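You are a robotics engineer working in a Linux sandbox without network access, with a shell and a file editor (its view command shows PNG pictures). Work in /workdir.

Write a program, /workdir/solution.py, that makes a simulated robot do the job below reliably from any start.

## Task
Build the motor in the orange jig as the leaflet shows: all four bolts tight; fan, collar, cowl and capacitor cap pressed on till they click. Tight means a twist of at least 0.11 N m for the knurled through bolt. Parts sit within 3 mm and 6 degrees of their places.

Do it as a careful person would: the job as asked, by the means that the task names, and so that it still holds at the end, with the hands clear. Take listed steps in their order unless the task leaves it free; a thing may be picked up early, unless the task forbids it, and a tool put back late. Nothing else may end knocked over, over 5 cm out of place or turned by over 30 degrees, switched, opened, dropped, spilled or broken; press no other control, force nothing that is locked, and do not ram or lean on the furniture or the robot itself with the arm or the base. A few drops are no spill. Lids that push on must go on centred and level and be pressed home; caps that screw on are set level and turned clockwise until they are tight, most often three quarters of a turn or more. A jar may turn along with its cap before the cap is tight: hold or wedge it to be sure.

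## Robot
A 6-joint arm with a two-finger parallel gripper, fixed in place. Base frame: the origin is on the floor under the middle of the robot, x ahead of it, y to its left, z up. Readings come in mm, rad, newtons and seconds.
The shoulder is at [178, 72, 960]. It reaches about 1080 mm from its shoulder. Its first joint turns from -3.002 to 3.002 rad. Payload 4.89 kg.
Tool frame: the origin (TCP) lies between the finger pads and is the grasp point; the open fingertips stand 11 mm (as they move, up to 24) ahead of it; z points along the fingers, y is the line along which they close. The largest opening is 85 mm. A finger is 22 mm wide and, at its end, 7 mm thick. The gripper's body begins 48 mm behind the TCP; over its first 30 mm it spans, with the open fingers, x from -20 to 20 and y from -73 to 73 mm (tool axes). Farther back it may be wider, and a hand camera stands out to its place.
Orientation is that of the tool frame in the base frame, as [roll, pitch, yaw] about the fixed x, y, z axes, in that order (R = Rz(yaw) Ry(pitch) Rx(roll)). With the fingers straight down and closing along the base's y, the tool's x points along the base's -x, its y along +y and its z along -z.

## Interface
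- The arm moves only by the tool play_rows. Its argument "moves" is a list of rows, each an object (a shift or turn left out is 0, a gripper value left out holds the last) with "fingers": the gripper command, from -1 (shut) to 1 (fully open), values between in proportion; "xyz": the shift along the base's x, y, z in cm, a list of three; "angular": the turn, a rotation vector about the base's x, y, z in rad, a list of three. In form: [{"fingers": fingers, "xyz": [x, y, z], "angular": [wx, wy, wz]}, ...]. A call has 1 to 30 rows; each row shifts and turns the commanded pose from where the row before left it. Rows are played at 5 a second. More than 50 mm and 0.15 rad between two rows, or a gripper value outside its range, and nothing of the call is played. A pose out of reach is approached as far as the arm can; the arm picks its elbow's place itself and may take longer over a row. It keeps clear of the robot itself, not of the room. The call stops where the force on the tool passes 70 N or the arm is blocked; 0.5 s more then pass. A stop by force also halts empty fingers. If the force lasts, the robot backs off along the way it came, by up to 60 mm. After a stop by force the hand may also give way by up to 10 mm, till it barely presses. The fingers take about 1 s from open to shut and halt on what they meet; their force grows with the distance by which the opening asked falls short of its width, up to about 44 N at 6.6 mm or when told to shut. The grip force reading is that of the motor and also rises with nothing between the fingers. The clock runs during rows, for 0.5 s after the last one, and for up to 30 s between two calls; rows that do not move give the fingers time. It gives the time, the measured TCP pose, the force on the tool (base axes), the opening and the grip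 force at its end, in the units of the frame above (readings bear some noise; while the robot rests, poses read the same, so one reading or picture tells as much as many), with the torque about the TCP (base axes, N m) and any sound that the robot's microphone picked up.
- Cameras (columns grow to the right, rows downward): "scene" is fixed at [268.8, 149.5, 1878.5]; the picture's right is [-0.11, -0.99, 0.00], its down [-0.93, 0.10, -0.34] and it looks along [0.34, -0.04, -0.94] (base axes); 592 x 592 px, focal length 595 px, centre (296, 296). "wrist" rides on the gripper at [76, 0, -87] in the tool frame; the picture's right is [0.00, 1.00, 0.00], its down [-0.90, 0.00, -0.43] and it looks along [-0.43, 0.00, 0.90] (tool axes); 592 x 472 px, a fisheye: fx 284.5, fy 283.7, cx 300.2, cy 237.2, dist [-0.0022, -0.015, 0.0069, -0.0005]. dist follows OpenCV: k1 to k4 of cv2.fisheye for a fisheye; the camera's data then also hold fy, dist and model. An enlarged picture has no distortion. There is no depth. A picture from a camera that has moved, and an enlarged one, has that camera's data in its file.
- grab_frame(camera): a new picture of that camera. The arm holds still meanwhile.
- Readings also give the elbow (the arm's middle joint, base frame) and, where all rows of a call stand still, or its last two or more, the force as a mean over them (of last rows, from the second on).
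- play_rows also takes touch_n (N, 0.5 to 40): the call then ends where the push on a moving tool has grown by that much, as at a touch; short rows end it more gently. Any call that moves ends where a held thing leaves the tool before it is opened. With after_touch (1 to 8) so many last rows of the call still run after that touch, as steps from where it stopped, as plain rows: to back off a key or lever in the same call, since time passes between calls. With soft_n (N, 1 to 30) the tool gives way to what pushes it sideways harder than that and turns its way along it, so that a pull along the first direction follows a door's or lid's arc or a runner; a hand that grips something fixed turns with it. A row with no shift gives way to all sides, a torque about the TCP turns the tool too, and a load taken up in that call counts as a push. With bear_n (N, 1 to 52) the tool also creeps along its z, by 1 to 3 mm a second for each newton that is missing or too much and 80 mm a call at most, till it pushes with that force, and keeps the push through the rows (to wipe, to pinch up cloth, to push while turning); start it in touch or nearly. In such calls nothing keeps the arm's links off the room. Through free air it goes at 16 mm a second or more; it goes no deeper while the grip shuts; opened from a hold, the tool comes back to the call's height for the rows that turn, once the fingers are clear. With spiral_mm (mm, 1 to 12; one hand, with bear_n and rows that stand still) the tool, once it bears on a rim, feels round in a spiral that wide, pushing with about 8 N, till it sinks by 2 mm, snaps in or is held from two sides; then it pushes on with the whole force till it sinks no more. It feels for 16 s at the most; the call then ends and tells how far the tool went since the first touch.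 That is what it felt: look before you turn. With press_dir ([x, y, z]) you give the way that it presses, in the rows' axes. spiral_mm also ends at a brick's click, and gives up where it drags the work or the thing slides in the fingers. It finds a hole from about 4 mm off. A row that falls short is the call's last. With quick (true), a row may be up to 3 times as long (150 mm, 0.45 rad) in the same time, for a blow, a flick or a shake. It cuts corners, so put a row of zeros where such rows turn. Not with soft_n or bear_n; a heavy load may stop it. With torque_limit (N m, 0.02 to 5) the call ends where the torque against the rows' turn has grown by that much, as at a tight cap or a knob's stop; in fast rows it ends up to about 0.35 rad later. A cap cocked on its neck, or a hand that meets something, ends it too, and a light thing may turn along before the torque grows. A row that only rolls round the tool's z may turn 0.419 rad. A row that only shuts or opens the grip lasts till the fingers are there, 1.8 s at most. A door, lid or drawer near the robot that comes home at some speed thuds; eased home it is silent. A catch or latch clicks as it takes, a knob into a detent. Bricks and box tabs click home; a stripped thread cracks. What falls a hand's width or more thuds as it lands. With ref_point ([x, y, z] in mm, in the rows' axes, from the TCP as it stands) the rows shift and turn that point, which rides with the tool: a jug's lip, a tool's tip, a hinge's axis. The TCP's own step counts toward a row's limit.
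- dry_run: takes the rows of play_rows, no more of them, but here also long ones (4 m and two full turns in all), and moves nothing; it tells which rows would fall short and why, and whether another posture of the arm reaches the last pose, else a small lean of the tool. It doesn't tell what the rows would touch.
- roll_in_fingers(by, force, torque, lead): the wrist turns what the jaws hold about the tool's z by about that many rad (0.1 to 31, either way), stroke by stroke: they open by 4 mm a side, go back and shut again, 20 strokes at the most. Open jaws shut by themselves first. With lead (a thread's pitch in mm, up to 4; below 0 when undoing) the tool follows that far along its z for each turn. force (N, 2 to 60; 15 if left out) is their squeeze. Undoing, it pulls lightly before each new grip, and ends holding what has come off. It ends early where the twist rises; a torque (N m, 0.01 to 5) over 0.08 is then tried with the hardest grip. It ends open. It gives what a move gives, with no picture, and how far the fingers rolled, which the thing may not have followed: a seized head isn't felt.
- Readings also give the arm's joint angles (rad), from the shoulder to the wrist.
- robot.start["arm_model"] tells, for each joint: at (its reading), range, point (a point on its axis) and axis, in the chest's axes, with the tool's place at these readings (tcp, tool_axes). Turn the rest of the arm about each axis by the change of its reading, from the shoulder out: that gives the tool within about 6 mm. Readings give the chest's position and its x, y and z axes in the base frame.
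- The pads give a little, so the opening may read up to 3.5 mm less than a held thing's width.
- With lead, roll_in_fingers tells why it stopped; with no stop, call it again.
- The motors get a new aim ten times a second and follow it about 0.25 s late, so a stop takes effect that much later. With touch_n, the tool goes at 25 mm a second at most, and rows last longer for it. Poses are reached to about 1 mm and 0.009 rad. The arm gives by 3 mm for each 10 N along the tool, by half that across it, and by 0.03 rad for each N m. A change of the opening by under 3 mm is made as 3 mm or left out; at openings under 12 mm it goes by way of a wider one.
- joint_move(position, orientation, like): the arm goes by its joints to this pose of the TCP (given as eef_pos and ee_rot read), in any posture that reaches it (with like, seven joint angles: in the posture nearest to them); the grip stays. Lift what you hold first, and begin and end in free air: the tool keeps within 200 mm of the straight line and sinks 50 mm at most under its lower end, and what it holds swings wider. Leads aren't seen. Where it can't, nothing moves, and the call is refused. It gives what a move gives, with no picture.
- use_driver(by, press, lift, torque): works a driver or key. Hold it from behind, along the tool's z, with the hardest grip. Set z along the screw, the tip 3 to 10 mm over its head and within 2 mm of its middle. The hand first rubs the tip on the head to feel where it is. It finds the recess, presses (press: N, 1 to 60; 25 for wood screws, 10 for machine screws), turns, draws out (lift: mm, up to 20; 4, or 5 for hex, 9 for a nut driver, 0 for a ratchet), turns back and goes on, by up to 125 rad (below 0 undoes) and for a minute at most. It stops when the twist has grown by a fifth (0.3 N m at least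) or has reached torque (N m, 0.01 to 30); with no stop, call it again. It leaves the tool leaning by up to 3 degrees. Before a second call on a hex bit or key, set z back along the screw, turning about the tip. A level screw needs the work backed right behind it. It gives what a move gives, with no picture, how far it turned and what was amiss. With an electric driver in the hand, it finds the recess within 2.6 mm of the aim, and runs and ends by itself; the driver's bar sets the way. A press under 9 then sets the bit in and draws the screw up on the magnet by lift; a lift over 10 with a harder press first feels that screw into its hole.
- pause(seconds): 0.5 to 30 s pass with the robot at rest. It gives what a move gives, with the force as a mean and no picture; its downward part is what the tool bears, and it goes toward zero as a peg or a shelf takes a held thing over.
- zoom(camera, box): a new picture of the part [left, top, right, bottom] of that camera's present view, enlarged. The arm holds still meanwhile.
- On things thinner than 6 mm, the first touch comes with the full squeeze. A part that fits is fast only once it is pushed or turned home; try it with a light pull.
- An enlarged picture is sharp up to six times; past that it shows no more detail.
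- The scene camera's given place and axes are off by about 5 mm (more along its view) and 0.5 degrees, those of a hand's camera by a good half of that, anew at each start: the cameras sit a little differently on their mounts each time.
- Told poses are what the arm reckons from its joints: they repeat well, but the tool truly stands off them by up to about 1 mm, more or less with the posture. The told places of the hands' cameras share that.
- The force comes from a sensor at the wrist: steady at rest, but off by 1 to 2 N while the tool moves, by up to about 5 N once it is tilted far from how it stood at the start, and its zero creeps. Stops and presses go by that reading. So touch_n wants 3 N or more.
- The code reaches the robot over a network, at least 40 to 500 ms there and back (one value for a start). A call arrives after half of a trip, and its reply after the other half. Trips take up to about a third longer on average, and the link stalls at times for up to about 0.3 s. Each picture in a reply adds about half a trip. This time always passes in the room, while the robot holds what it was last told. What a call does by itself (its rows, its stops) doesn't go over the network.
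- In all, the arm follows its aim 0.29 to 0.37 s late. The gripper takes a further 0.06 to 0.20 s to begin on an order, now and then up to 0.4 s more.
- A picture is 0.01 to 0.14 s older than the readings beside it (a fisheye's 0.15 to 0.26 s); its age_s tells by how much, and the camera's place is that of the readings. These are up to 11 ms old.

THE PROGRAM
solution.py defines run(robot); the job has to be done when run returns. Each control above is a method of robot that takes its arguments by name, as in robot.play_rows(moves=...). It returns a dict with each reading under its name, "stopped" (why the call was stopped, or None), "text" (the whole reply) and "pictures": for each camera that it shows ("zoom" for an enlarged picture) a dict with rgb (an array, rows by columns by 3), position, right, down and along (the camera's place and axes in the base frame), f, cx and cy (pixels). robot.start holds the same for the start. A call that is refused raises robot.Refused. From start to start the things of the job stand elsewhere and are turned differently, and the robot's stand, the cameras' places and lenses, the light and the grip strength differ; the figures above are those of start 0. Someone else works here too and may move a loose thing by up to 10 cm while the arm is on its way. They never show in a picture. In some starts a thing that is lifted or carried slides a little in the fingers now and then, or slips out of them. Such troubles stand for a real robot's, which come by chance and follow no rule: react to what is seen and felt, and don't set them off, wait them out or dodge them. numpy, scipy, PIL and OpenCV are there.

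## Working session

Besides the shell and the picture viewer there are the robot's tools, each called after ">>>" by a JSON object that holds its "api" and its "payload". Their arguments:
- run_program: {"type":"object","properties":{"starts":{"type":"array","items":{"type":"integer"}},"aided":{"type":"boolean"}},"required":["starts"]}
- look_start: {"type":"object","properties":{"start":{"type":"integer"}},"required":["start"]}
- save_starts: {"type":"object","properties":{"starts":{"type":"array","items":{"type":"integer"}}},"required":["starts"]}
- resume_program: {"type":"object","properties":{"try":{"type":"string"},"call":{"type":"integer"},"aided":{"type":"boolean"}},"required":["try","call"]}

Start 0 reads:
clock: 0.0
eef_pos: [370.4, -249.4, 1001.0]
ee_rot: [-3.141, 0.0, 3.141]
wrist_force: [0.0, 0.0, 0.0]
wrist_torque: [0.0, 0.0, 0.0]
width: 85.3
grasp_force: 0.1
joint angles: [-1.019, -0.225, 0.0, 2.136, 1.911, 1.571, -1.019]
elbow: [16.0, 84.0, 1373.9]
chest position: [0.1, 0.0, 960.1]
chest axes: [[1.0, 0.0, 0.0], [0.0, 1.0, 0.0], [0.0, 0.0, 1.0]]
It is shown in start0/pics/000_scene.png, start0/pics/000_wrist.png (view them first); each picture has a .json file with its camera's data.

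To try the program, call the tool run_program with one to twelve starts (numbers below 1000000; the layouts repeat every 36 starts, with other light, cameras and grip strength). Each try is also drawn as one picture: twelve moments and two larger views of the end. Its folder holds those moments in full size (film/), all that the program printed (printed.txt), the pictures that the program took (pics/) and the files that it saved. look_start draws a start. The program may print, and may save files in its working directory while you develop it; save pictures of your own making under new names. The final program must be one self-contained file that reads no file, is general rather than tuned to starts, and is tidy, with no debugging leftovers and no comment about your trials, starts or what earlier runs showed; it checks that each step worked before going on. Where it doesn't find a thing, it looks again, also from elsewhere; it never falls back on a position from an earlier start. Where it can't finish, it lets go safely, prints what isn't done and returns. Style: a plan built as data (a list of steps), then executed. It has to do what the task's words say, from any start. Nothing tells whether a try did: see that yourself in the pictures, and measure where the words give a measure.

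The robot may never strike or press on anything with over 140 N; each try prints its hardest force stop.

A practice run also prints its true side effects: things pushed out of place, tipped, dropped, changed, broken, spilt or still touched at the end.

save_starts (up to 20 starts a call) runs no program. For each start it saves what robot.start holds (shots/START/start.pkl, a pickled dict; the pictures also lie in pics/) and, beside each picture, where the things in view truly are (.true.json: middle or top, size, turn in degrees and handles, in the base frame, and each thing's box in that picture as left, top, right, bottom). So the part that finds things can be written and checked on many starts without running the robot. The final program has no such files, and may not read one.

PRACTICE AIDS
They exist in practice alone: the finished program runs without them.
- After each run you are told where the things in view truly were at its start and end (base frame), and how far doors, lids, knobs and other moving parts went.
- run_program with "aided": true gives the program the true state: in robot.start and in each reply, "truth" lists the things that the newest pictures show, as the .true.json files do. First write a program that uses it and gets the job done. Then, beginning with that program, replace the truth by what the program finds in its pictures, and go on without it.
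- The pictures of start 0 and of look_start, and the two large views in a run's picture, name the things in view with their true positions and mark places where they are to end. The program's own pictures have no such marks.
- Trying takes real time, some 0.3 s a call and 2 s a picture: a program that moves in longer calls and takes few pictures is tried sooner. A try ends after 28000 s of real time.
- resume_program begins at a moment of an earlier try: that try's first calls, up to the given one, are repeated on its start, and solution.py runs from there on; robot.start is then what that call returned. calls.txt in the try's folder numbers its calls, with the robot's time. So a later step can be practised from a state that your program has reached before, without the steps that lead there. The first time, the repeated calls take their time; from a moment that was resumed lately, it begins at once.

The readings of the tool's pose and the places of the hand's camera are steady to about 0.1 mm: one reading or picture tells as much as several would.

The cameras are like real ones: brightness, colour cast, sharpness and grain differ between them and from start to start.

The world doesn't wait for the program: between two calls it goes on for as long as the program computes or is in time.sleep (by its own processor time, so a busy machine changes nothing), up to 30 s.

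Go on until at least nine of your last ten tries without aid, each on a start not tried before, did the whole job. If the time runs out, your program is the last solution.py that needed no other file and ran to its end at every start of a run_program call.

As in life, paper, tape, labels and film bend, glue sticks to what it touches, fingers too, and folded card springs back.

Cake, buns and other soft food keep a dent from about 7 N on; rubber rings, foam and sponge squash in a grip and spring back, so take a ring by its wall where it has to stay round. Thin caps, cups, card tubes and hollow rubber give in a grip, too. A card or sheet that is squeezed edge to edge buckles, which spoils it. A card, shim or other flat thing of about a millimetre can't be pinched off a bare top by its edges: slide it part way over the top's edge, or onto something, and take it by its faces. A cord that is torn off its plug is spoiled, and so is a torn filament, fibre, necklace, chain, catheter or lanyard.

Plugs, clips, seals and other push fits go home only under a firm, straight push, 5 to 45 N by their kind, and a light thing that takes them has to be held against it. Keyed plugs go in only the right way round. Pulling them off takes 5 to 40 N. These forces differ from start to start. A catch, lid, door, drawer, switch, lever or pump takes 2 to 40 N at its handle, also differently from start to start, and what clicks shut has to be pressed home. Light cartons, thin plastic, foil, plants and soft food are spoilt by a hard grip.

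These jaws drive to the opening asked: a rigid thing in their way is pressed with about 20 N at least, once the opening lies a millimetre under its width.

```bash
cd /workdir; ls -laR . | head -50; cat start0/pics/*.json; nproc; free -g; python3 -c "import cv2, numpy, scipy; print(cv2.__version__, numpy.__version__, scipy.__version__)"
```

```text
.:
total 16
drwxr-xr-x  4 agent agent 4096 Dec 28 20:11 .
drwxr-xr-x 22 root  root  4096 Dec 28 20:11 ..
drwxr-xr-x  2 agent agent 4096 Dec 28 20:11 pics
drwxr-xr-x  3 agent agent 4096 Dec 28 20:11 start0

./pics:
total 8
drwxr-xr-x 2 agent agent 4096 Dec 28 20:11 .
drwxr-xr-x 4 agent agent 4096 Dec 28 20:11 ..

./start0:
total 12
drwxr-xr-x 3 agent agent 4096 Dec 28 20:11 .
drwxr-xr-x 4 agent agent 4096 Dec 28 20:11 ..
drwxr-xr-x 2 agent agent 4096 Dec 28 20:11 pics

./start0/pics:
total 864
drwxr-xr-x 2 agent agent   4096 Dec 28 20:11 .
drwxr-xr-x 3 agent agent   4096 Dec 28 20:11 ..
-rw-r--r-- 1 agent agent    197 Jan  1  1970 000_scene.json
-rw-r--r-- 1 agent agent 527727 Jan  1  1970 000_scene.png
-rw-r--r-- 1 agent agent    265 Jan  1  1970 000_wrist.json
-rw-r--r-- 1 agent agent 336008 Jan  1  1970 000_wrist.png
{"position": [268.8, 149.5, 1878.5], "right": [-0.1084, -0.9941, 0.0], "down": [-0.9341, 0.1018, -0.3421], "along": [0.3401, -0.0371, -0.9397], "f": 595.2, "cx": 296.0, "cy": 296.0, "age_s": 0.108}{"position": [294.6, -250.1, 1089.0], "right": [-0.0, 1.0, -0.0022], "down": [0.9029, 0.0009, 0.43], "along": [0.43, -0.002, -0.9029], "f": 284.5, "cx": 300.2, "cy": 237.2, "fy": 283.7, "dist": [-0.0022, -0.015, 0.0069, -0.0005], "model": "fisheye", "age_s": 0.174}2
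               total        used        free      shared  buff/cache   available
Mem:               3           0           3           0           0           3
Swap:              0           0           0
4.12.0 2.3.5 1.16.1
```

View /workdir/start0/pics/000_scene.png

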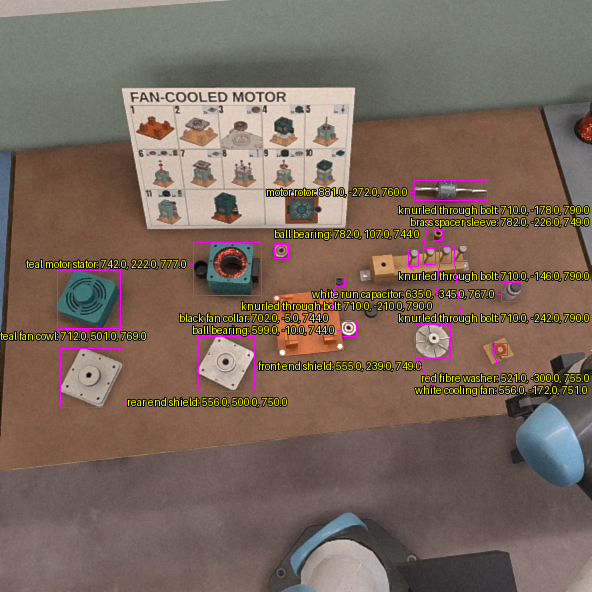

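View /workdir/start0/pics/000_wrist.png

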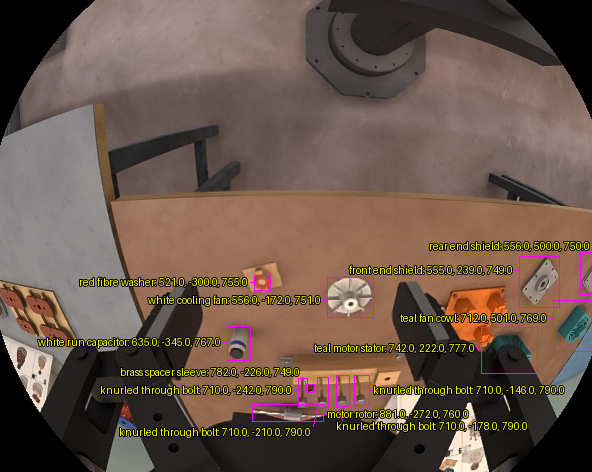

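>>> {"api": "save_starts", "payload": {"starts": [0,1,2,3,4,5,6,7,8,9,10,11,12,13,14,15,16,17,18,19]}}

```text
shots/0: start.pkl, pics/000_scene.true.json, pics/000_wrist.true.json
shots/1: start.pkl, pics/000_scene.true.json, pics/000_wrist.true.json
shots/2: start.pkl, pics/000_scene.true.json, pics/000_wrist.true.json
shots/3: start.pkl, pics/000_scene.true.json, pics/000_wrist.true.json
shots/4: start.pkl, pics/000_scene.true.json, pics/000_wrist.true.json
shots/5: start.pkl, pics/000_scene.true.json, pics/000_wrist.true.json
shots/6: start.pkl, pics/000_scene.true.json, pics/000_wrist.true.json
shots/7: start.pkl, pics/000_scene.true.json, pics/000_wrist.true.json
shots/8: start.pkl, pics/000_scene.true.json, pics/000_wrist.true.json
shots/9: start.pkl, pics/000_scene.true.json, pics/000_wrist.true.json
shots/10: start.pkl, pics/000_scene.true.json, pics/000_wrist.true.json
shots/11: start.pkl, pics/000_scene.true.json, pics/000_wrist.true.json
shots/12: start.pkl, pics/000_scene.true.json, pics/000_wrist.true.json
shots/13: start.pkl, pics/000_scene.true.json, pics/000_wrist.true.json
shots/14: start.pkl, pics/000_scene.true.json, pics/000_wrist.true.json
shots/15: start.pkl, pics/000_scene.true.json, pics/000_wrist.true.json
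shots/16: start.pkl, pics/000_scene.true.json, pics/000_wrist.true.json
shots/17: start.pkl, pics/000_scene.true.json, pics/000_wrist.true.json
shots/18: start.pkl, pics/000_scene.true.json, pics/000_wrist.true.json
shots/19: start.pkl, pics/000_scene.true.json, pics/000_wrist.true.json
```

```bash
cd /workdir; cat > solution.py <<'E'
import numpy as np, pickle
def run(robot):
    s=robot.start
    print({k:v for k,v in s.items() if k not in('pictures',)})
    print([m for m in dir(robot) if not m.startswith('_')])
    for box in ([115,80,365,240],[120,85,245,190],[200,85,300,185],[260,85,360,185],[125,140,225,240],[195,140,295,240],[255,140,355,240],[260,275,360,375],[185,225,285,325],[350,220,480,330],[400,160,500,260],[440,270,540,370],[50,260,150,360]):
        r=robot.zoom(camera='scene',box=box)
    print(r['text'])
E
```

```text
(no output)
```

>>> {"api": "run_program", "payload": {"starts": [0], "aided": true}}

```text
start 0: the program ran to its end; ended at 1 s after 13 calls; force stops 0; side effects: none; picture: runs/002_start0/film.png
truly, at the start (base frame, mm): front end shield middle [555.0, 239.0, 749.0], turned -123.0 degrees; ball bearing middle [782.0, 107.0, 744.0], turned 163.0 degrees; teal motor stator middle [742.0, 222.0, 777.0], turned 80.0 degrees; motor rotor middle [881.0, -272.0, 760.0], turned -8.0 degrees; brass spacer sleeve middle [782.0, -226.0, 749.0], turned -174.0 degrees; ball bearing middle [599.0, -10.0, 744.0], turned 15.0 degrees; red fibre washer middle [521.0, -300.0, 755.0], turned -75.0 degrees; rear end shield middle [556.0, 500.0, 750.0], turned -27.0 degrees; white run capacitor middle [635.0, -345.0, 767.0], turned -75.0 degrees; knurled through bolt middle [710.0, -146.0, 790.0], turned -90.0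 degrees; knurled through bolt middle [710.0, -178.0, 790.0], turned -90.0 degrees; knurled through bolt middle [710.0, -210.0, 790.0], turned -90.0 degrees; knurled through bolt middle [710.0, -242.0, 790.0], turned -90.0 degrees; white cooling fan middle [556.0, -172.0, 751.0], turned 92.0 degrees; black fan collar middle [702.0, -5.0, 744.0], turned 35.0 degrees; teal fan cowl middle [712.0, 501.0, 769.0], turned -25.0 degrees
truly, at the end (base frame, mm): front end shield middle [555.0, 239.0, 749.0], turned -123.0 degrees; ball bearing middle [782.0, 107.0, 744.0], turned 163.0 degrees; teal motor stator middle [742.0, 222.0, 777.0], turned 80.0 degrees; motor rotor middle [881.0, -272.0, 760.0], turned -8.0 degrees; brass spacer sleeve middle [782.0, -226.0, 749.0], turned -174.0 degrees; ball bearing middle [599.0, -10.0, 744.0], turned 15.0 degrees; red fibre washer middle [521.0, -300.0, 755.0], turned -75.0 degrees; rear end shield middle [556.0, 500.0, 750.0], turned -27.0 degrees; white run capacitor middle [635.0, -345.0, 767.0], turned -75.0 degrees; knurled through bolt middle [710.0, -146.0, 790.0], turned -90.0 degrees; knurled through bolt middle [710.0, -178.0, 790.0], turned -90.0 degrees; knurled through bolt middle [710.0, -210.0, 790.0], turned -90.0 degrees; knurled through bolt middle [710.0, -242.0, 790.0], turned -90.0 degrees; white cooling fan middle [556.0, -172.0, 751.0], turned 92.0 degrees; black fan collar middle [702.0, -5.0, 744.0], turned 35.0 degrees; teal fan cowl middle [712.0, 501.0, 769.0], turned -25.0 degrees
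.0, 16.0, 19.0], 'yaw': -174.0, 'tilt': 0, 'foot_top_z': [740.0, 759.0]}, {'name': 'ball bearing', 'centre': [599.0, -10.0, 744.0], 'size': [30.0, 30.0, 9.0], 'yaw': 15.0, 'tilt': 0, 'foot_top_z': [740.0, 749.0]}, {'name': 'red fibre washer', 'centre': [521.0, -300.0, 755.0], 'size': [24.0, 24.0, 2.0], 'yaw': -75.0, 'tilt': 0, 'foot_top_z': [754.0, 756.0]}, {'name': 'rear end shield', 'centre': [556.0, 500.0, 750.0], 'size': [92.0, 92.0, 20.0], 'yaw': -27.0, 'tilt': 0, 'foot_top_z': [740.0, 760.0]}, {'name': 'white run capacitor', 'centre': [635.0, -345.0, 767.0], 'size': [25.0, 25.0, 55.0], 'yaw': -75.0, 'tilt': 0, 'foot_top_z': [740.0, 795.0]}, {'name': 'knurled through bolt', 'centre': [710.0, -146.0, 790.0], 'size': [15.0, 15.0, 93.0], 'yaw': -90.0, 'tilt': 0, 'foot_top_z': [744.0, 837.0]}, {'name': 'knurled through bolt', 'centre': [710.0, -178.0, 790.0], 'size': [15.0, 15.0, 93.0], 'yaw': -90.0, 'tilt': 0, 'foot_top_z': [744.0, 837.0]}, {'name': 'knurled through bolt', 'centre': [710.0, -210.0, 790.0], 'size': [15.0, 15.0, 93.0], 'yaw': -90.0, 'tilt': 0, 'foot_top_z': [744.0, 837.0]}, {'name': 'knurled through bolt', 'centre': [710.0, -242.0, 790.0], 'size': [15.0, 15.0, 93.0], 'yaw': -90.0, 'tilt': 0, 'foot_top_z': [744.0, 837.0]}, {'name': 'white cooling fan', 'centre': [556.0, -172.0, 751.0], 'size': [68.0, 68.0, 22.0], 'yaw': 92.0, 'tilt': 0, 'foot_top_z': [740.0, 762.0]}, {'name': 'black fan collar', 'centre': [702.0, -5.0, 744.0], 'size': [17.0, 17.0, 9.0], 'yaw': 35.0, 'tilt': 0, 'foot_top_z': [740.0, 749.0]}, {'name': 'teal fan cowl', 'centre': [712.0, 501.0, 769.0], 'size': [91.0, 91.0, 58.0], 'yaw': -25.0, 'tilt': 0, 'foot_top_z': [740.0, 797.0]}], 'arm_model': {'at': [-1.01962, -0.22445, 0.0, 2.13628, 1.91183, 1.57097, -1.01927], 'range': [[-2.96706, 2.96706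], [-1.65806, 1.95477], [0.0, 0.0], [0.03491, 2.86234], [-1.15192, 4.76475], [-2.96706, 2.96706], [-3.05433, 3.05433]], 'point': [[60.0, 0.0, 0.0], [177.6, 72.3, 0.0], [177.6, 72.3, 0.0], [16.4, 84.2, 414.3], [209.9, -230.5, 283.2], [318.1, -163.9, 283.2], [370.5, -249.1, 183.2]], 'axis': [[0.0, 0.0, 1.0], [0.8519, 0.5238, 0.0], [0.0, 0.0, 0.0], [0.8519, 0.5238, 0.0], [-0.8519, -0.5238, 0.0], [-0.5238, 0.8519, 0.0], [-0.0001, -0.0001, -1.0]], 'slides': [False, False, False, False, False, False, False], 'tcp': [370.4, -249.1, 41.2], 'tool_axes': [[-1.0, 0.0002, 0.0001], [0.0002, 1.0, -0.0001], [-0.0001, -0.0001, -1.0]]}}
['Refused', 'start']
5.92 times; it has an f, cx and cy of its own
```

```bash
cd /workdir; ls -R runs | head -80; head -c 3000 runs/002_start0/printed.txt; cat runs/002_start0/calls.txt; cat shots/0/pics/000_scene.true.json | head -c 1500
```

```text
runs:
002_start0

runs/002_start0:
calls.txt
film
film.png
pics
printed.txt
solution.py

runs/002_start0/film:
00_0s.png
01_0s.png
02_0s.png
03_0s.png
04_0s.png
05_0s.png
06_1s.png
07_1s.png
08_1s.png
09_1s.png
10_1s.png
11_1s.png

runs/002_start0/pics:
000_scene.json
000_scene.png
000_wrist.json
000_wrist.png
001_zoom.json
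001_zoom.png
002_zoom.json
002_zoom.png
003_zoom.json
003_zoom.png
004_zoom.json
004_zoom.png
005_zoom.json
005_zoom.png
006_zoom.json
006_zoom.png
007_zoom.json
007_zoom.png
008_zoom.json
008_zoom.png
009_zoom.json
009_zoom.png
010_zoom.json
010_zoom.png
011_zoom.json
011_zoom.png
012_zoom.json
012_zoom.png
013_zoom.json
013_zoom.png
{'stopped': None, 'text': 'clock: 0.0\neef_pos: [370.4, -249.4, 1001.0]\nee_rot: [-3.141, 0.0, 3.141]\nwrist_force: [0.0, 0.0, 0.0]\nwrist_torque: [0.0, 0.0, 0.0]\nwidth: 85.3\ngrasp_force: 0.1\njoint angles: [-1.019, -0.225, 0.0, 2.136, 1.911, 1.571, -1.019]\nelbow: [16.0, 84.0, 1373.9]\nchest position: [0.1, 0.0, 960.1]\nchest axes: [[1.0, 0.0, 0.0], [0.0, 1.0, 0.0], [0.0, 0.0, 1.0]]', 'clock': 0.0, 'eef_pos': [370.4, -249.4, 1001.0], 'ee_rot': [-3.141, 0.0, 3.141], 'wrist_force': [0.0, 0.0, 0.0], 'wrist_torque': [0.0, 0.0, 0.0], 'width': 85.3, 'grasp_force': 0.1, 'joint angles': [-1.019, -0.225, 0.0, 2.136, 1.911, 1.571, -1.019], 'elbow': [16.0, 84.0, 1373.9], 'chest position': [0.1, 0.0, 960.1], 'chest axes': [[1.0, 0.0, 0.0], [0.0, 1.0, 0.0], [0.0, 0.0, 1.0]], 'truth': [{'name': 'front end shield', 'centre': [555.0, 239.0, 749.0], 'size': [84.0, 84.0, 18.0], 'yaw': -123.0, 'tilt': 0, 'foot_top_z': [740.0, 758.0]}, {'name': 'ball bearing', 'centre': [782.0, 107.0, 744.0], 'size': [30.0, 30.0, 9.0], 'yaw': 163.0, 'tilt': 0, 'foot_top_z': [740.0, 749.0]}, {'name': 'teal motor stator', 'centre': [742.0, 222.0, 777.0], 'size': [134.0, 84.0, 74.0], 'yaw': 80.0, 'tilt': 0, 'foot_top_z': [740.0, 813.0]}, {'name': 'motor rotor', 'centre': [881.0, -272.0, 760.0], 'size': [41.0, 41.0, 157.0], 'yaw': -8.0, 'tilt': 90, 'foot_top_z': [737.0, 784.0]}, {'name': 'brass spacer sleeve', 'centre': [782.0, -226.0, 749.0], 'size': [16.0, 16.0, 19.0], 'yaw':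 -174.0, 'tilt': 0, 'foot_top_z': [740.0, 759.0]}, {'name': 'ball bearing', 'centre': [599.0, -10.0, 744.0], 'size': [30.0, 30.0, 9.0], 'yaw': 15.0, 'tilt': 0, 'foot_top_z': [740.0, 749.0]}, {'name': 'red fibre washer', 'centre': [521.0, -300.0, 755.0], 'size': [24.0, 24.0, 2.0], 'yaw': -75.0, 'tilt': 0, 'foot_top_z': [754.0, 756.0]}, {'name': 'rear end shield', 'centre': [556.0, 500.0, 750.0], 'size': [92.0, 92.0, 20.0], 'yaw': -27.0, 'tilt': 0, 'foot_top_z': [740.0, 760.0]}, {'name': 'white run capacitor', 'centre': [635.0, -345.0, 767.0], 'size': [25.0, 25.0, 55.0], 'yaw': -75.0, 'tilt': 0, 'foot_top_z': [740.0, 795.0]}, {'name': 'knurled through bolt', 'centre': [710.0, -146.0, 790.0], 'size': [15.0, 15.0, 93.0], 'yaw': -90.0, 'tilt': 0, 'foot_top_z': [744.0, 837.0]}, {'name': 'knurled through bolt', 'centre': [710.0, -178.0, 790.0], 'size': [15.0, 15.0, 93.0], 'yaw': -90.0, 'tilt': 0, 'foot_top_z': [744.0, 837.0]}, {'name': 'knurled through bolt', 'centre': [710.0, -210.0, 790.0], 'size': [15.0, 15.0, 93.0], 'yaw': -90.0, 'tilt': 0, 'foot_top_z': [744.0, 837.0]}, {'name': 'knurled through bolt', 'centre': [710.0, -242.0, 790.0], 'size': [15.0, 15.0, 93.0], 'yaw': -90.0, 'tilt': 0, 'foot_top_z': [744.0, 837.0]}, {'name': 'white cooling fan', 'centre': [556.0, -172.0, 751.0], 'size': [68.0, 68.0, 22.0], 'yaw': 92.0, 'tilt': 0, 'foot_top_z': [740.0, 762.0]}, {'name': 'black fan collar', 'centre': [702.0, -5.0, 744.0], 'size': [17.0, 17.0, 9.0], 'yaw': 35.0, 'tilt': 0, 'foot_top_z': [740.0, 749.0]}, {'name': '1 0.1 s zoom
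2 0.1 s zoom
3 0.2 s zoom
4 0.3 s zoom
5 0.4 s zoom
6 0.5 s zoom
7 0.6 s zoom
8 0.7 s zoom
9 0.8 s zoom
10 0.9 s zoom
11 1.0 s zoom
12 1.1 s zoom
13 1.2 s zoom
{"time_s": 0.0, "things": [{"name": "front end shield", "centre": [555.0, 239.0, 749.0], "size": [84.0, 84.0, 18.0], "yaw": -123.0, "tilt": 0, "foot_top_z": [740.0, 758.0], "box": [198, 336, 254, 391]}, {"name": "ball bearing", "centre": [782.0, 107.0, 744.0], "size": [30.0, 30.0, 9.0], "yaw": 163.0, "tilt": 0, "foot_top_z": [740.0, 749.0], "box": [274, 244, 288, 258]}, {"name": "teal motor stator", "centre": [742.0, 222.0, 777.0], "size": [134.0, 84.0, 74.0], "yaw": 80.0, "tilt": 0, "foot_top_z": [740.0, 813.0], "box": [193, 242, 261, 295]}, {"name": "motor rotor", "centre": [881.0, -272.0, 760.0], "size": [41.0, 41.0, 157.0], "yaw": -8.0, "tilt": 90, "foot_top_z": [737.0, 784.0], "box": [414, 180, 487, 200]}, {"name": "brass spacer sleeve", "centre": [782.0, -226.0, 749.0], "size": [16.0, 16.0, 19.0], "yaw": -174.0, "tilt": 0, "foot_top_z": [740.0, 759.0], "box": [433, 230, 442, 240]}, {"name": "ball bearing", "centre": [599.0, -10.0, 744.0], "size": [30.0, 30.0, 9.0], "yaw": 15.0, "tilt": 0, "foot_top_z": [740.0, 749.0], "box": [341, 321, 356, 336]}, {"name": "red fibre washer", "centre": [521.0, -300.0, 755.0], "size": [24.0, 24.0, 2.0], "yaw": -75.0, "tilt": 0, "foot_top_z": [754.0, 756.0], "box": [494, 343, 507, 355]}, {"name": "rear end shield", "centre": [556.0, 500.0, 750.0], "size": [92.0, 92.0, 20.0], "yaw": -27.0, "tilt": 0, "foot_top_z": [740.0, 760.0], "box": [60, 348, 123, 407]}, {"name": "white run capacitor", "centre": [635.0, -345.0, 767.0], "size": [25.0, 2
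```

View /workdir/runs/002_start0/pics/001_zoom.png

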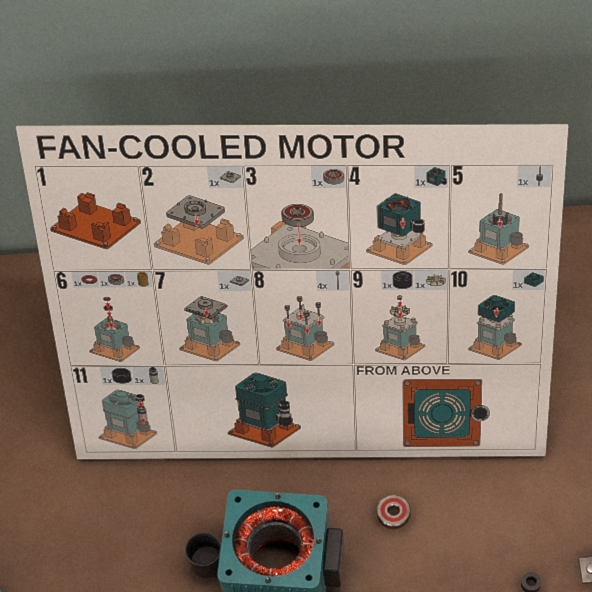

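View /workdir/runs/002_start0/pics/002_zoom.png

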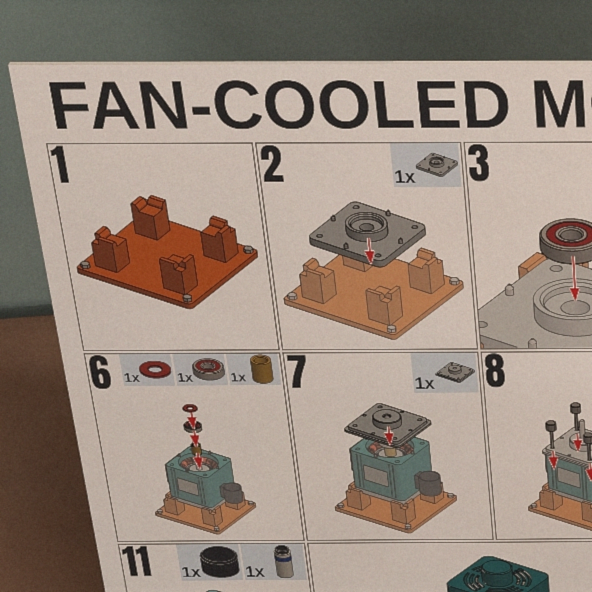

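View /workdir/runs/002_start0/film.png

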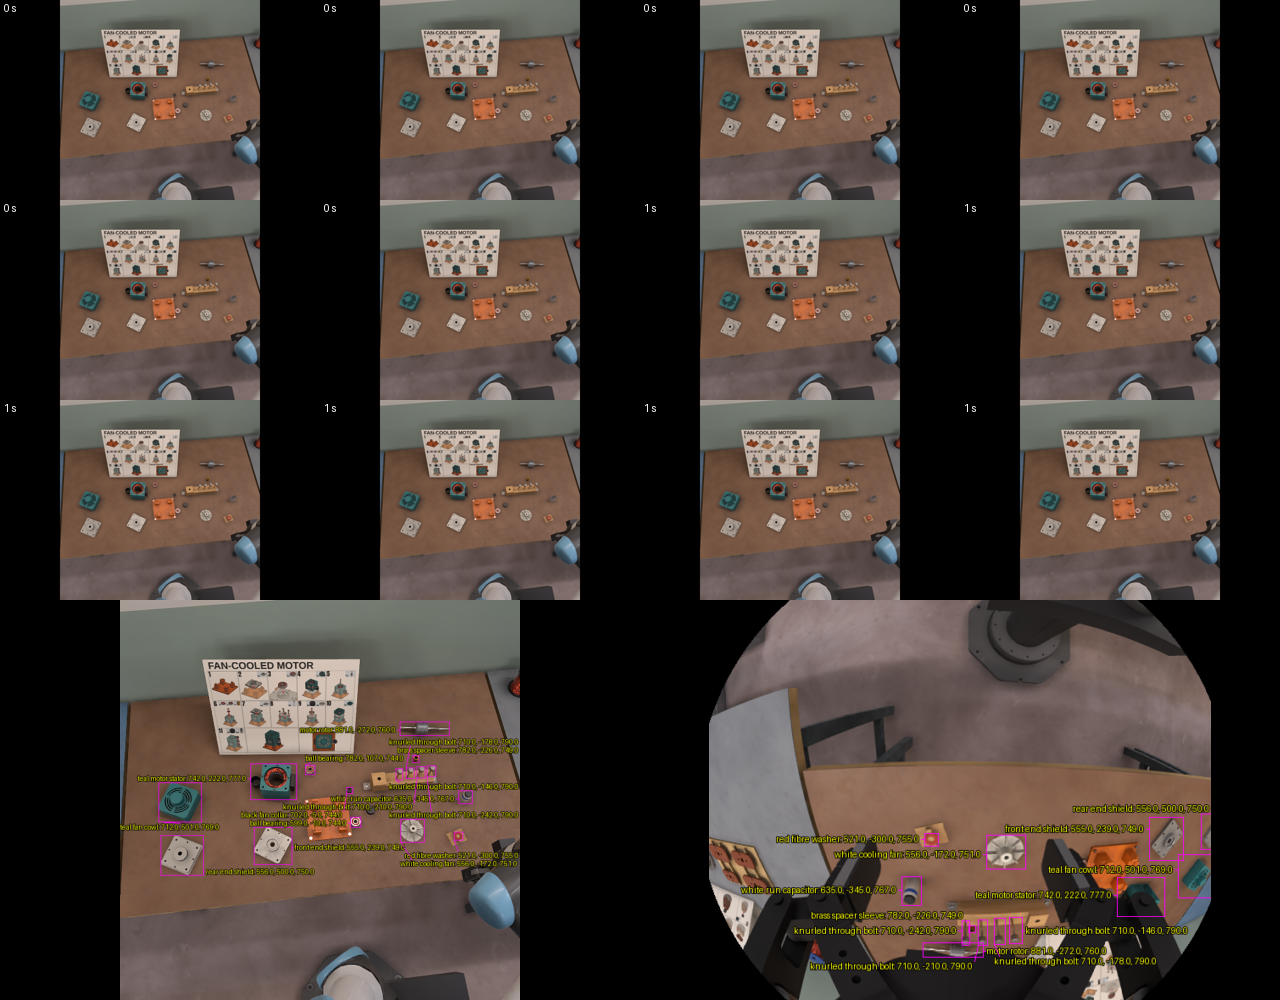

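```bash
cd /workdir; cat > mont.py <<'E'
import sys, cv2, numpy as np
def mont(files,out,cols=2,scale=1.0,label=True):
    ims=[cv2.imread(f) if isinstance(f,str) else f for f in files]
    ims=[cv2.resize(i,None,fx=scale,fy=scale,interpolation=cv2.INTER_AREA if scale<1 else cv2.INTER_CUBIC) for i in ims]
    h=max(i.shape[0] for i in ims);w=max(i.shape[1] for i in ims)
    rows=(len(ims)+cols-1)//cols
    M=np.zeros((rows*h,cols*w,3),np.uint8)
    for k,i in enumerate(ims):
        M[k//cols*h:k//cols*h+i.shape[0],k%cols*w:k%cols*w+i.shape[1]]=i
        if label and isinstance(files[k],str): cv2.putText(M,files[k][-22:],(k%cols*w+3,k//cols*h+12),0,0.4,(0,255,255),1)
    cv2.imwrite(out,M)
if __name__=='__main__':
    mont(sys.argv[4:],sys.argv[1],int(sys.argv[2]),float(sys.argv[3]))
E
P=runs/002_start0/pics; python3 mont.py /tmp/a.png 2 1.2 $P/003_zoom.png $P/004_zoom.png $P/005_zoom.png $P/007_zoom.png;  python3 mont.py /tmp/b.png 3 0.9 $P/008_zoom.png $P/009_zoom.png $P/010_zoom.png $P/011_zoom.png $P/012_zoom.png $P/013_zoom.png
```

```text
(no output)
```

View /tmp/a.png

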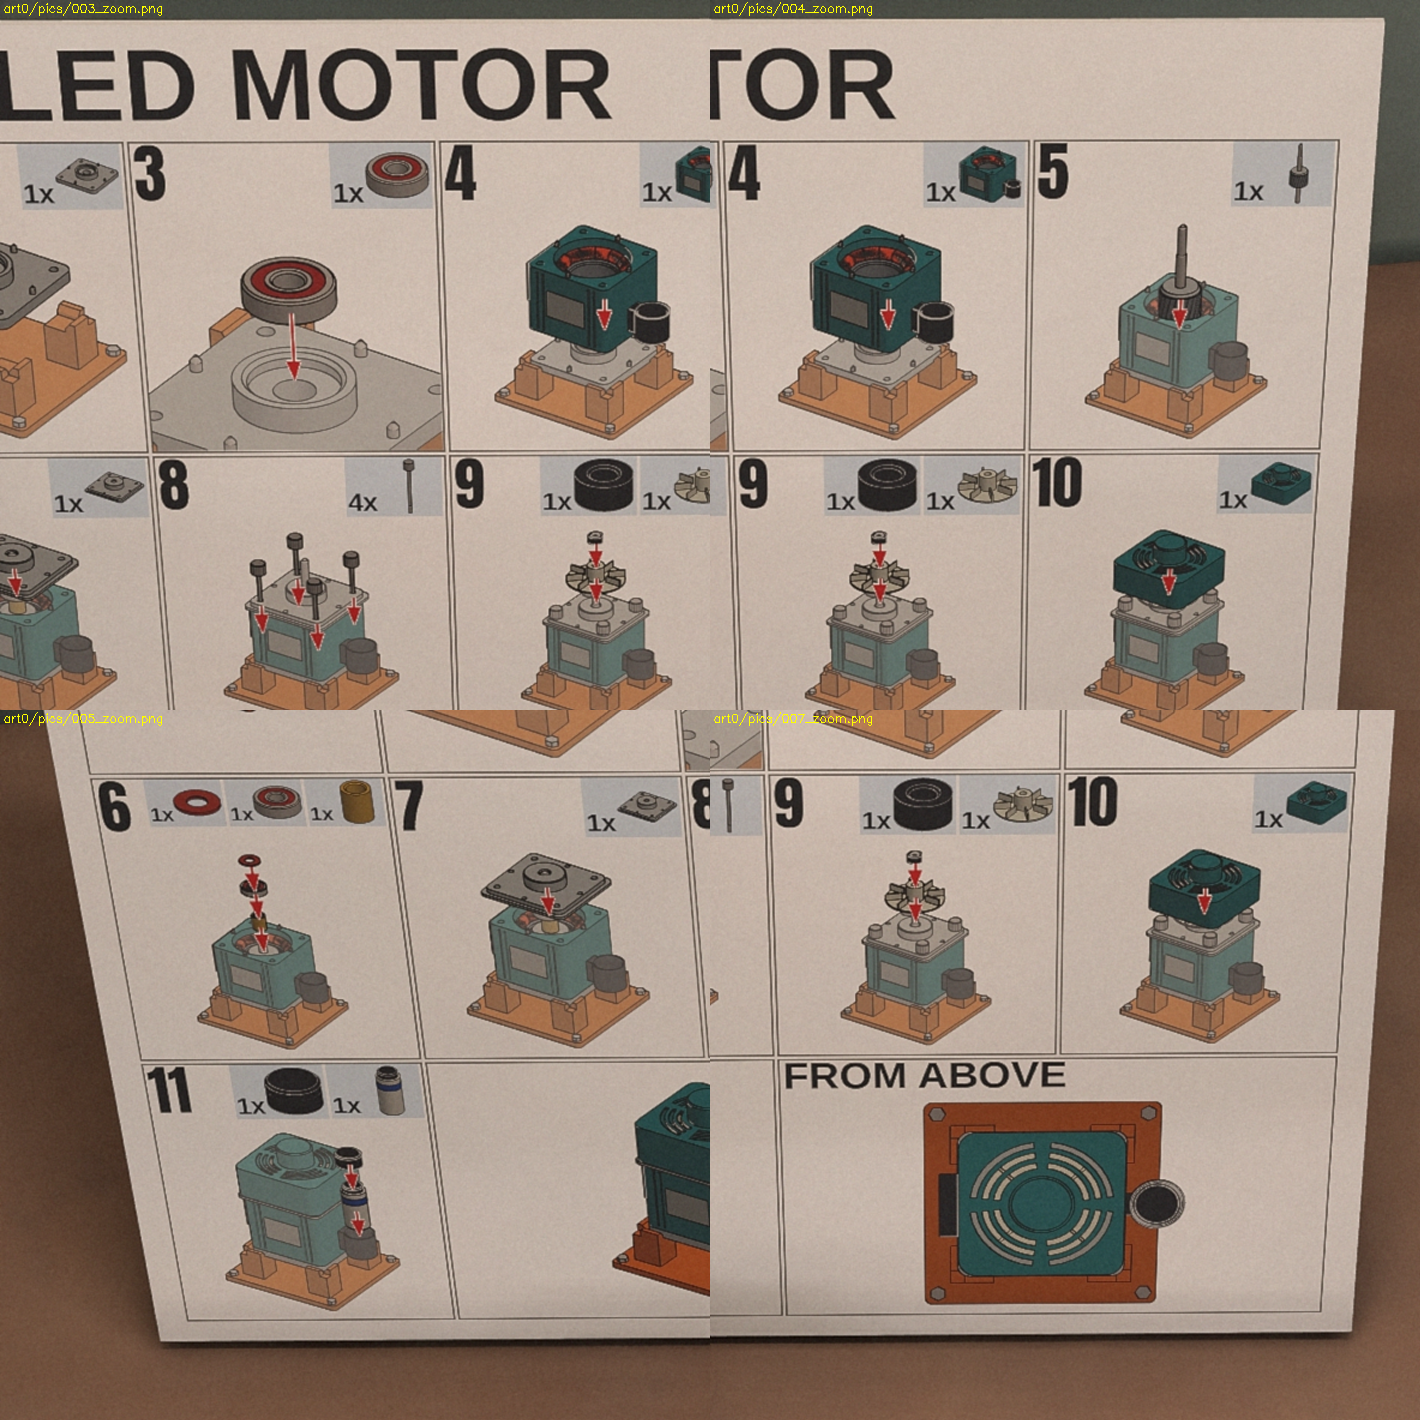

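View /tmp/b.png

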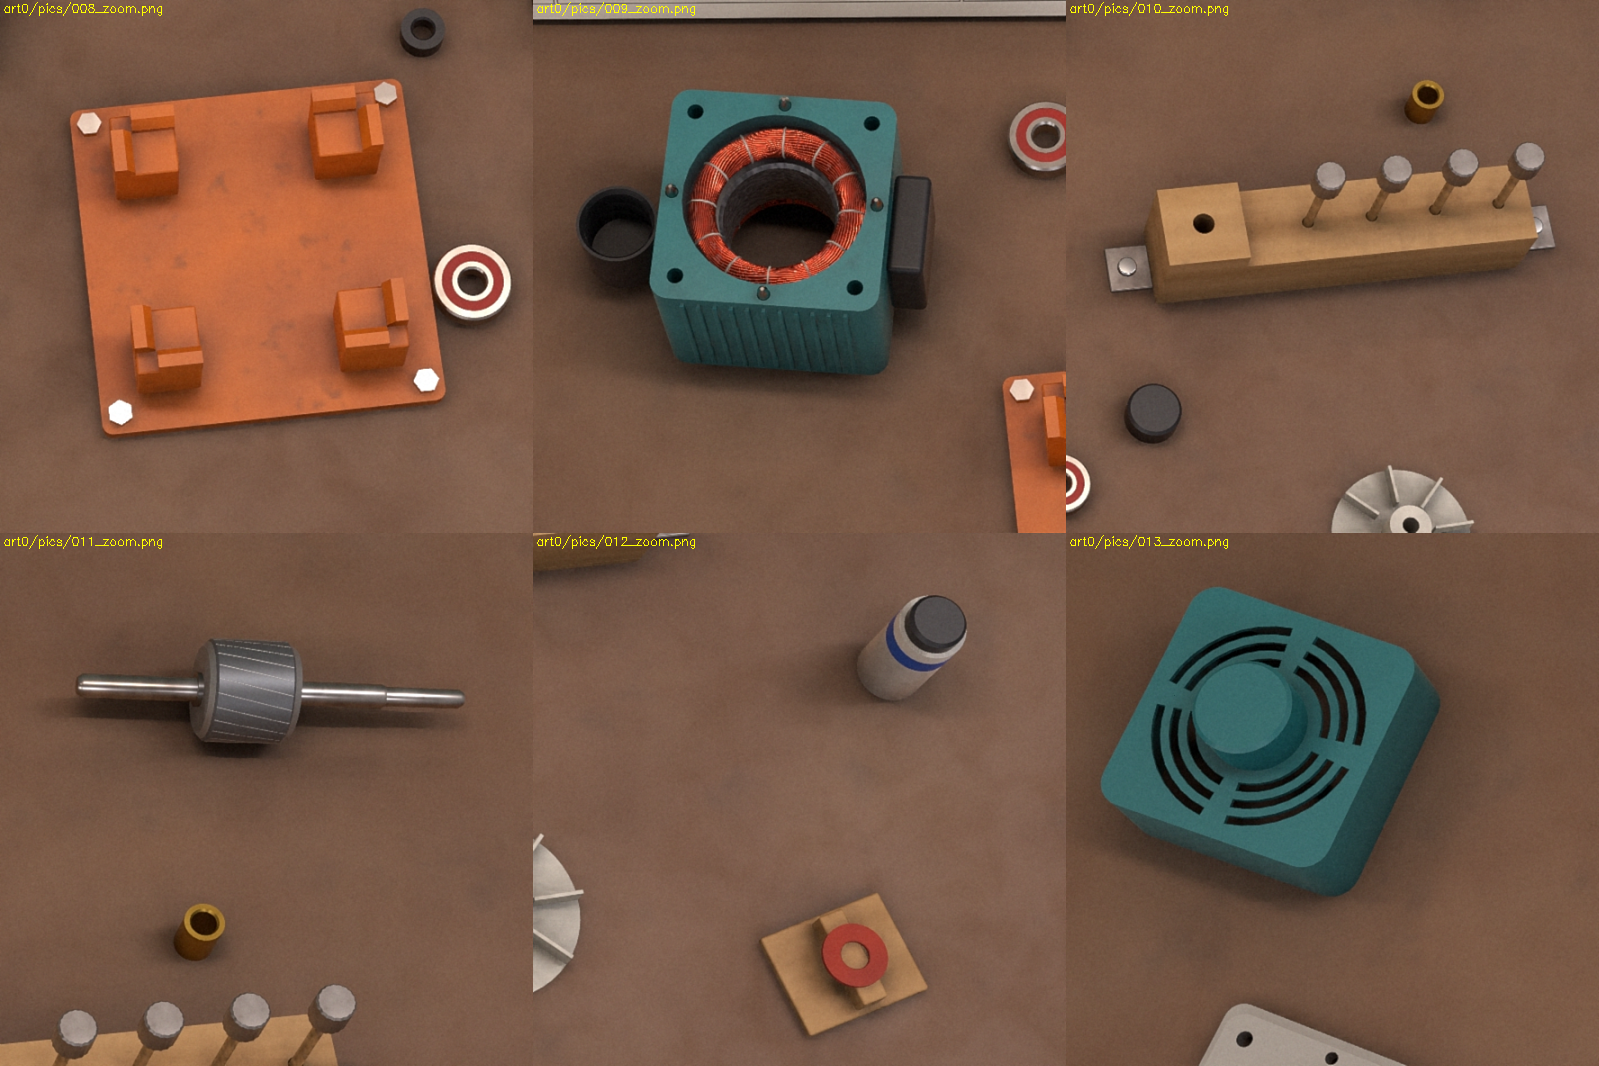

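>>> {"api": "save_starts", "payload": {"starts": [36,37,38,39,40,41,42,43,44,45,46,47,48,49,50,51,52,53,54,55]}}

```text
shots/36: start.pkl, pics/000_scene.true.json, pics/000_wrist.true.json
shots/37: start.pkl, pics/000_scene.true.json, pics/000_wrist.true.json
shots/38: start.pkl, pics/000_scene.true.json, pics/000_wrist.true.json
shots/39: start.pkl, pics/000_scene.true.json, pics/000_wrist.true.json
shots/40: start.pkl, pics/000_scene.true.json, pics/000_wrist.true.json
shots/41: start.pkl, pics/000_scene.true.json, pics/000_wrist.true.json
shots/42: start.pkl, pics/000_scene.true.json, pics/000_wrist.true.json
shots/43: start.pkl, pics/000_scene.true.json, pics/000_wrist.true.json
shots/44: start.pkl, pics/000_scene.true.json, pics/000_wrist.true.json
shots/45: start.pkl, pics/000_scene.true.json, pics/000_wrist.true.json
shots/46: start.pkl, pics/000_scene.true.json, pics/000_wrist.true.json
shots/47: start.pkl, pics/000_scene.true.json, pics/000_wrist.true.json
shots/48: start.pkl, pics/000_scene.true.json, pics/000_wrist.true.json
shots/49: start.pkl, pics/000_scene.true.json, pics/000_wrist.true.json
shots/50: start.pkl, pics/000_scene.true.json, pics/000_wrist.true.json
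shots/51: start.pkl, pics/000_scene.true.json, pics/000_wrist.true.json
shots/52: start.pkl, pics/000_scene.true.json, pics/000_wrist.true.json
shots/53: start.pkl, pics/000_scene.true.json, pics/000_wrist.true.json
shots/54: start.pkl, pics/000_scene.true.json, pics/000_wrist.true.json
shots/55: start.pkl, pics/000_scene.true.json, pics/000_wrist.true.json
```

```bash
cd /workdir; python3 - <<'E'
import pickle,json,cv2,numpy as np
from mont import mont
ims=[]
for s in range(20):
    d=pickle.load(open(f'shots/{s}/start.pkl','rb'))
    im=d['pictures']['scene']['rgb'][:,:,::-1].copy()
    cv2.putText(im,str(s),(5,25),0,0.8,(0,255,255),2)
    ims.append(im)
    p=d['pictures']['scene']
    print(s,d['eef_pos'],d['ee_rot'],d['chest position'],p['position'],np.round(p['along'],2),p['f'],im.shape, d['pictures']['wrist']['f'],d['pictures']['wrist']['rgb'].shape)
mont(ims[1:7],'/tmp/a.png',3,1.0)
mont(ims[7:19],'/tmp/b.png',4,0.75)
print(d['pictures']['wrist'].keys(), d.keys())
E
```

```text
0 [370.4, -249.4, 1001.0] [-3.141, 0.0, 3.141] [0.1, 0.0, 960.1] [ 268.8  149.5 1878.5] [ 0.34 -0.04 -0.94] 595.2 (592, 592, 3) 284.5 (472, 592, 3)
1 [280.1, 403.6, 1008.3] [-3.141, 0.0, -3.141] [0.0, -0.1, 959.8] [ 293.   418.2 1819.1] [ 0.22  0.07 -0.97] 594.0 (592, 592, 3) 284.5 (472, 592, 3)
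2 [548.1, 116.6, 1009.8] [3.141, 0.0, -3.142] [0.0, 0.1, 960.1] [ 225.5  340.8 1913.5] [ 0.12  0.08 -0.99] 498.1 (592, 592, 3) 284.5 (472, 592, 3)
3 [219.1, 435.7, 1085.2] [3.14, 0.0, 3.141] [0.1, 0.0, 959.9] [ 431.2   91.1 1757. ] [ 0.12  0.29 -0.95] 546.0 (592, 592, 3) 284.5 (472, 592, 3)
4 [462.8, 255.2, 1073.1] [3.14, -0.001, 3.14] [0.1, 0.0, 960.1] [ -39.   372.6 2157.9] [ 0.34  0.14 -0.93] 813.3 (592, 592, 3) 284.5 (472, 592, 3)
5 [376.2, 346.8, 1072.8] [-3.141, 0.0, 3.142] [0.0, 0.1, 959.9] [ 501.3  232.3 1833.2] [ 0.08  0.31 -0.95] 539.1 (592, 592, 3) 284.5 (472, 592, 3)
6 [82.9, 494.7, 1004.8] [-3.141, 0.0, -3.142] [-0.0, 0.1, 960.0] [ 286.5  352.6 1866.9] [ 0.17  0.17 -0.97] 550.1 (592, 592, 3) 284.5 (472, 592, 3)
7 [582.8, 148.1, 1054.3] [-3.14, 0.0, -3.141] [0.0, -0.2, 960.1] [-476.9  590.6 1829.1] [ 0.68 -0.03 -0.73] 772.2 (592, 592, 3) 284.5 (472, 592, 3)
8 [213.2, 542.9, 1006.0] [3.142, 0.0, -3.142] [0.1, 0.0, 959.9] [ 294.3  250.8 1798.1] [ 0.24  0.21 -0.95] 581.8 (592, 592, 3) 284.5 (472, 592, 3)
9 [351.2, -384.2, 1027.7] [-3.14, 0.0, -3.14] [-0.1, -0.2, 960.0] [ 104.  -530.6 1845.5] [ 0.33 -0.03 -0.94] 662.9 (592, 592, 3) 284.5 (472, 592, 3)
10 [197.1, 581.1, 1011.5] [-3.142, 0.0, -3.14] [0.1, 0.0, 959.9] [ 530.1 -125.4 1675.1] [-0.15  0.51 -0.85] 556.2 (592, 592, 3) 284.5 (472, 592, 3)
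11 [105.1, 484.0, 1068.3] [3.141, -0.002, -3.142] [-0.1, 0.1, 959.9] [ 295.7   22.8 2190.5] [ 0.16  0.27 -0.95] 780.9 (592, 592, 3) 284.5 (472, 592, 3)
12 [560.0, -23.0, 1035.6] [3.141, 0.0, 3.138] [0.1, 0.1, 960.0] [ 365.6  193.1 1844.5] [ 0.12  0.25 -0.96] 547.6 (592, 592, 3) 284.5 (472, 592, 3)
13 [86.7, 543.4, 1076.2] [3.139, 0.0, 3.14] [0.1, 0.1, 959.9] [ 412.2  297.2 1842.4] [ 0.06  0.33 -0.94] 635.9 (592, 592, 3) 284.5 (472, 592, 3)
14 [292.5, 459.2, 1015.1] [3.142, 0.0, 3.14] [0.0, 0.0, 960.0] [ 302.4  372.8 1812. ] [ 0.23  0.24 -0.94] 578.9 (592, 592, 3) 284.5 (472, 592, 3)
15 [299.5, 339.5, 1084.8] [3.141, 0.002, -3.14] [0.0, 0.0, 960.1] [ 314.1  256.9 1747.1] [ 0.23  0.29 -0.93] 531.2 (592, 592, 3) 284.5 (472, 592, 3)
16 [191.7, 441.2, 1030.7] [-3.14, 0.0, 3.141] [-0.0, 0.0, 960.0] [-280.3  831.9 1397.3] [ 0.79 -0.29 -0.54] 705.4 (592, 592, 3) 284.5 (472, 592, 3)
17 [631.4, 103.9, 1046.6] [3.142, 0.0, 3.142] [-0.1, -0.1, 960.0] [ 725.5  191.1 1770.3] [-0.08  0.29 -0.95] 622.4 (592, 592, 3) 284.5 (472, 592, 3)
18 [560.8, -5.9, 1096.6] [3.141, 0.002, 3.142] [-0.1, 0.0, 960.2] [ 838.4 -299.5 1380.2] [-0.25  0.76 -0.6 ] 636.2 (592, 592, 3) 284.5 (472, 592, 3)
19 [601.0, 154.1, 1062.3] [-3.141, 0.0, 3.14] [0.0, 0.1, 960.0] [ 479.6 -179.  1793.8] [ 0.15 -0.02 -0.99] 566.6 (592, 592, 3) 284.5 (472, 592, 3)
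dict_keys(['position', 'right', 'down', 'along', 'f', 'cx', 'cy', 'fy', 'dist', 'model', 'age_s', 'rgb']) dict_keys(['stopped', 'text', 'clock', 'eef_pos', 'ee_rot', 'wrist_force', 'wrist_torque', 'width', 'grasp_force', 'joint angles', 'elbow', 'chest position', 'chest axes', 'pictures', 'arm_model'])
```

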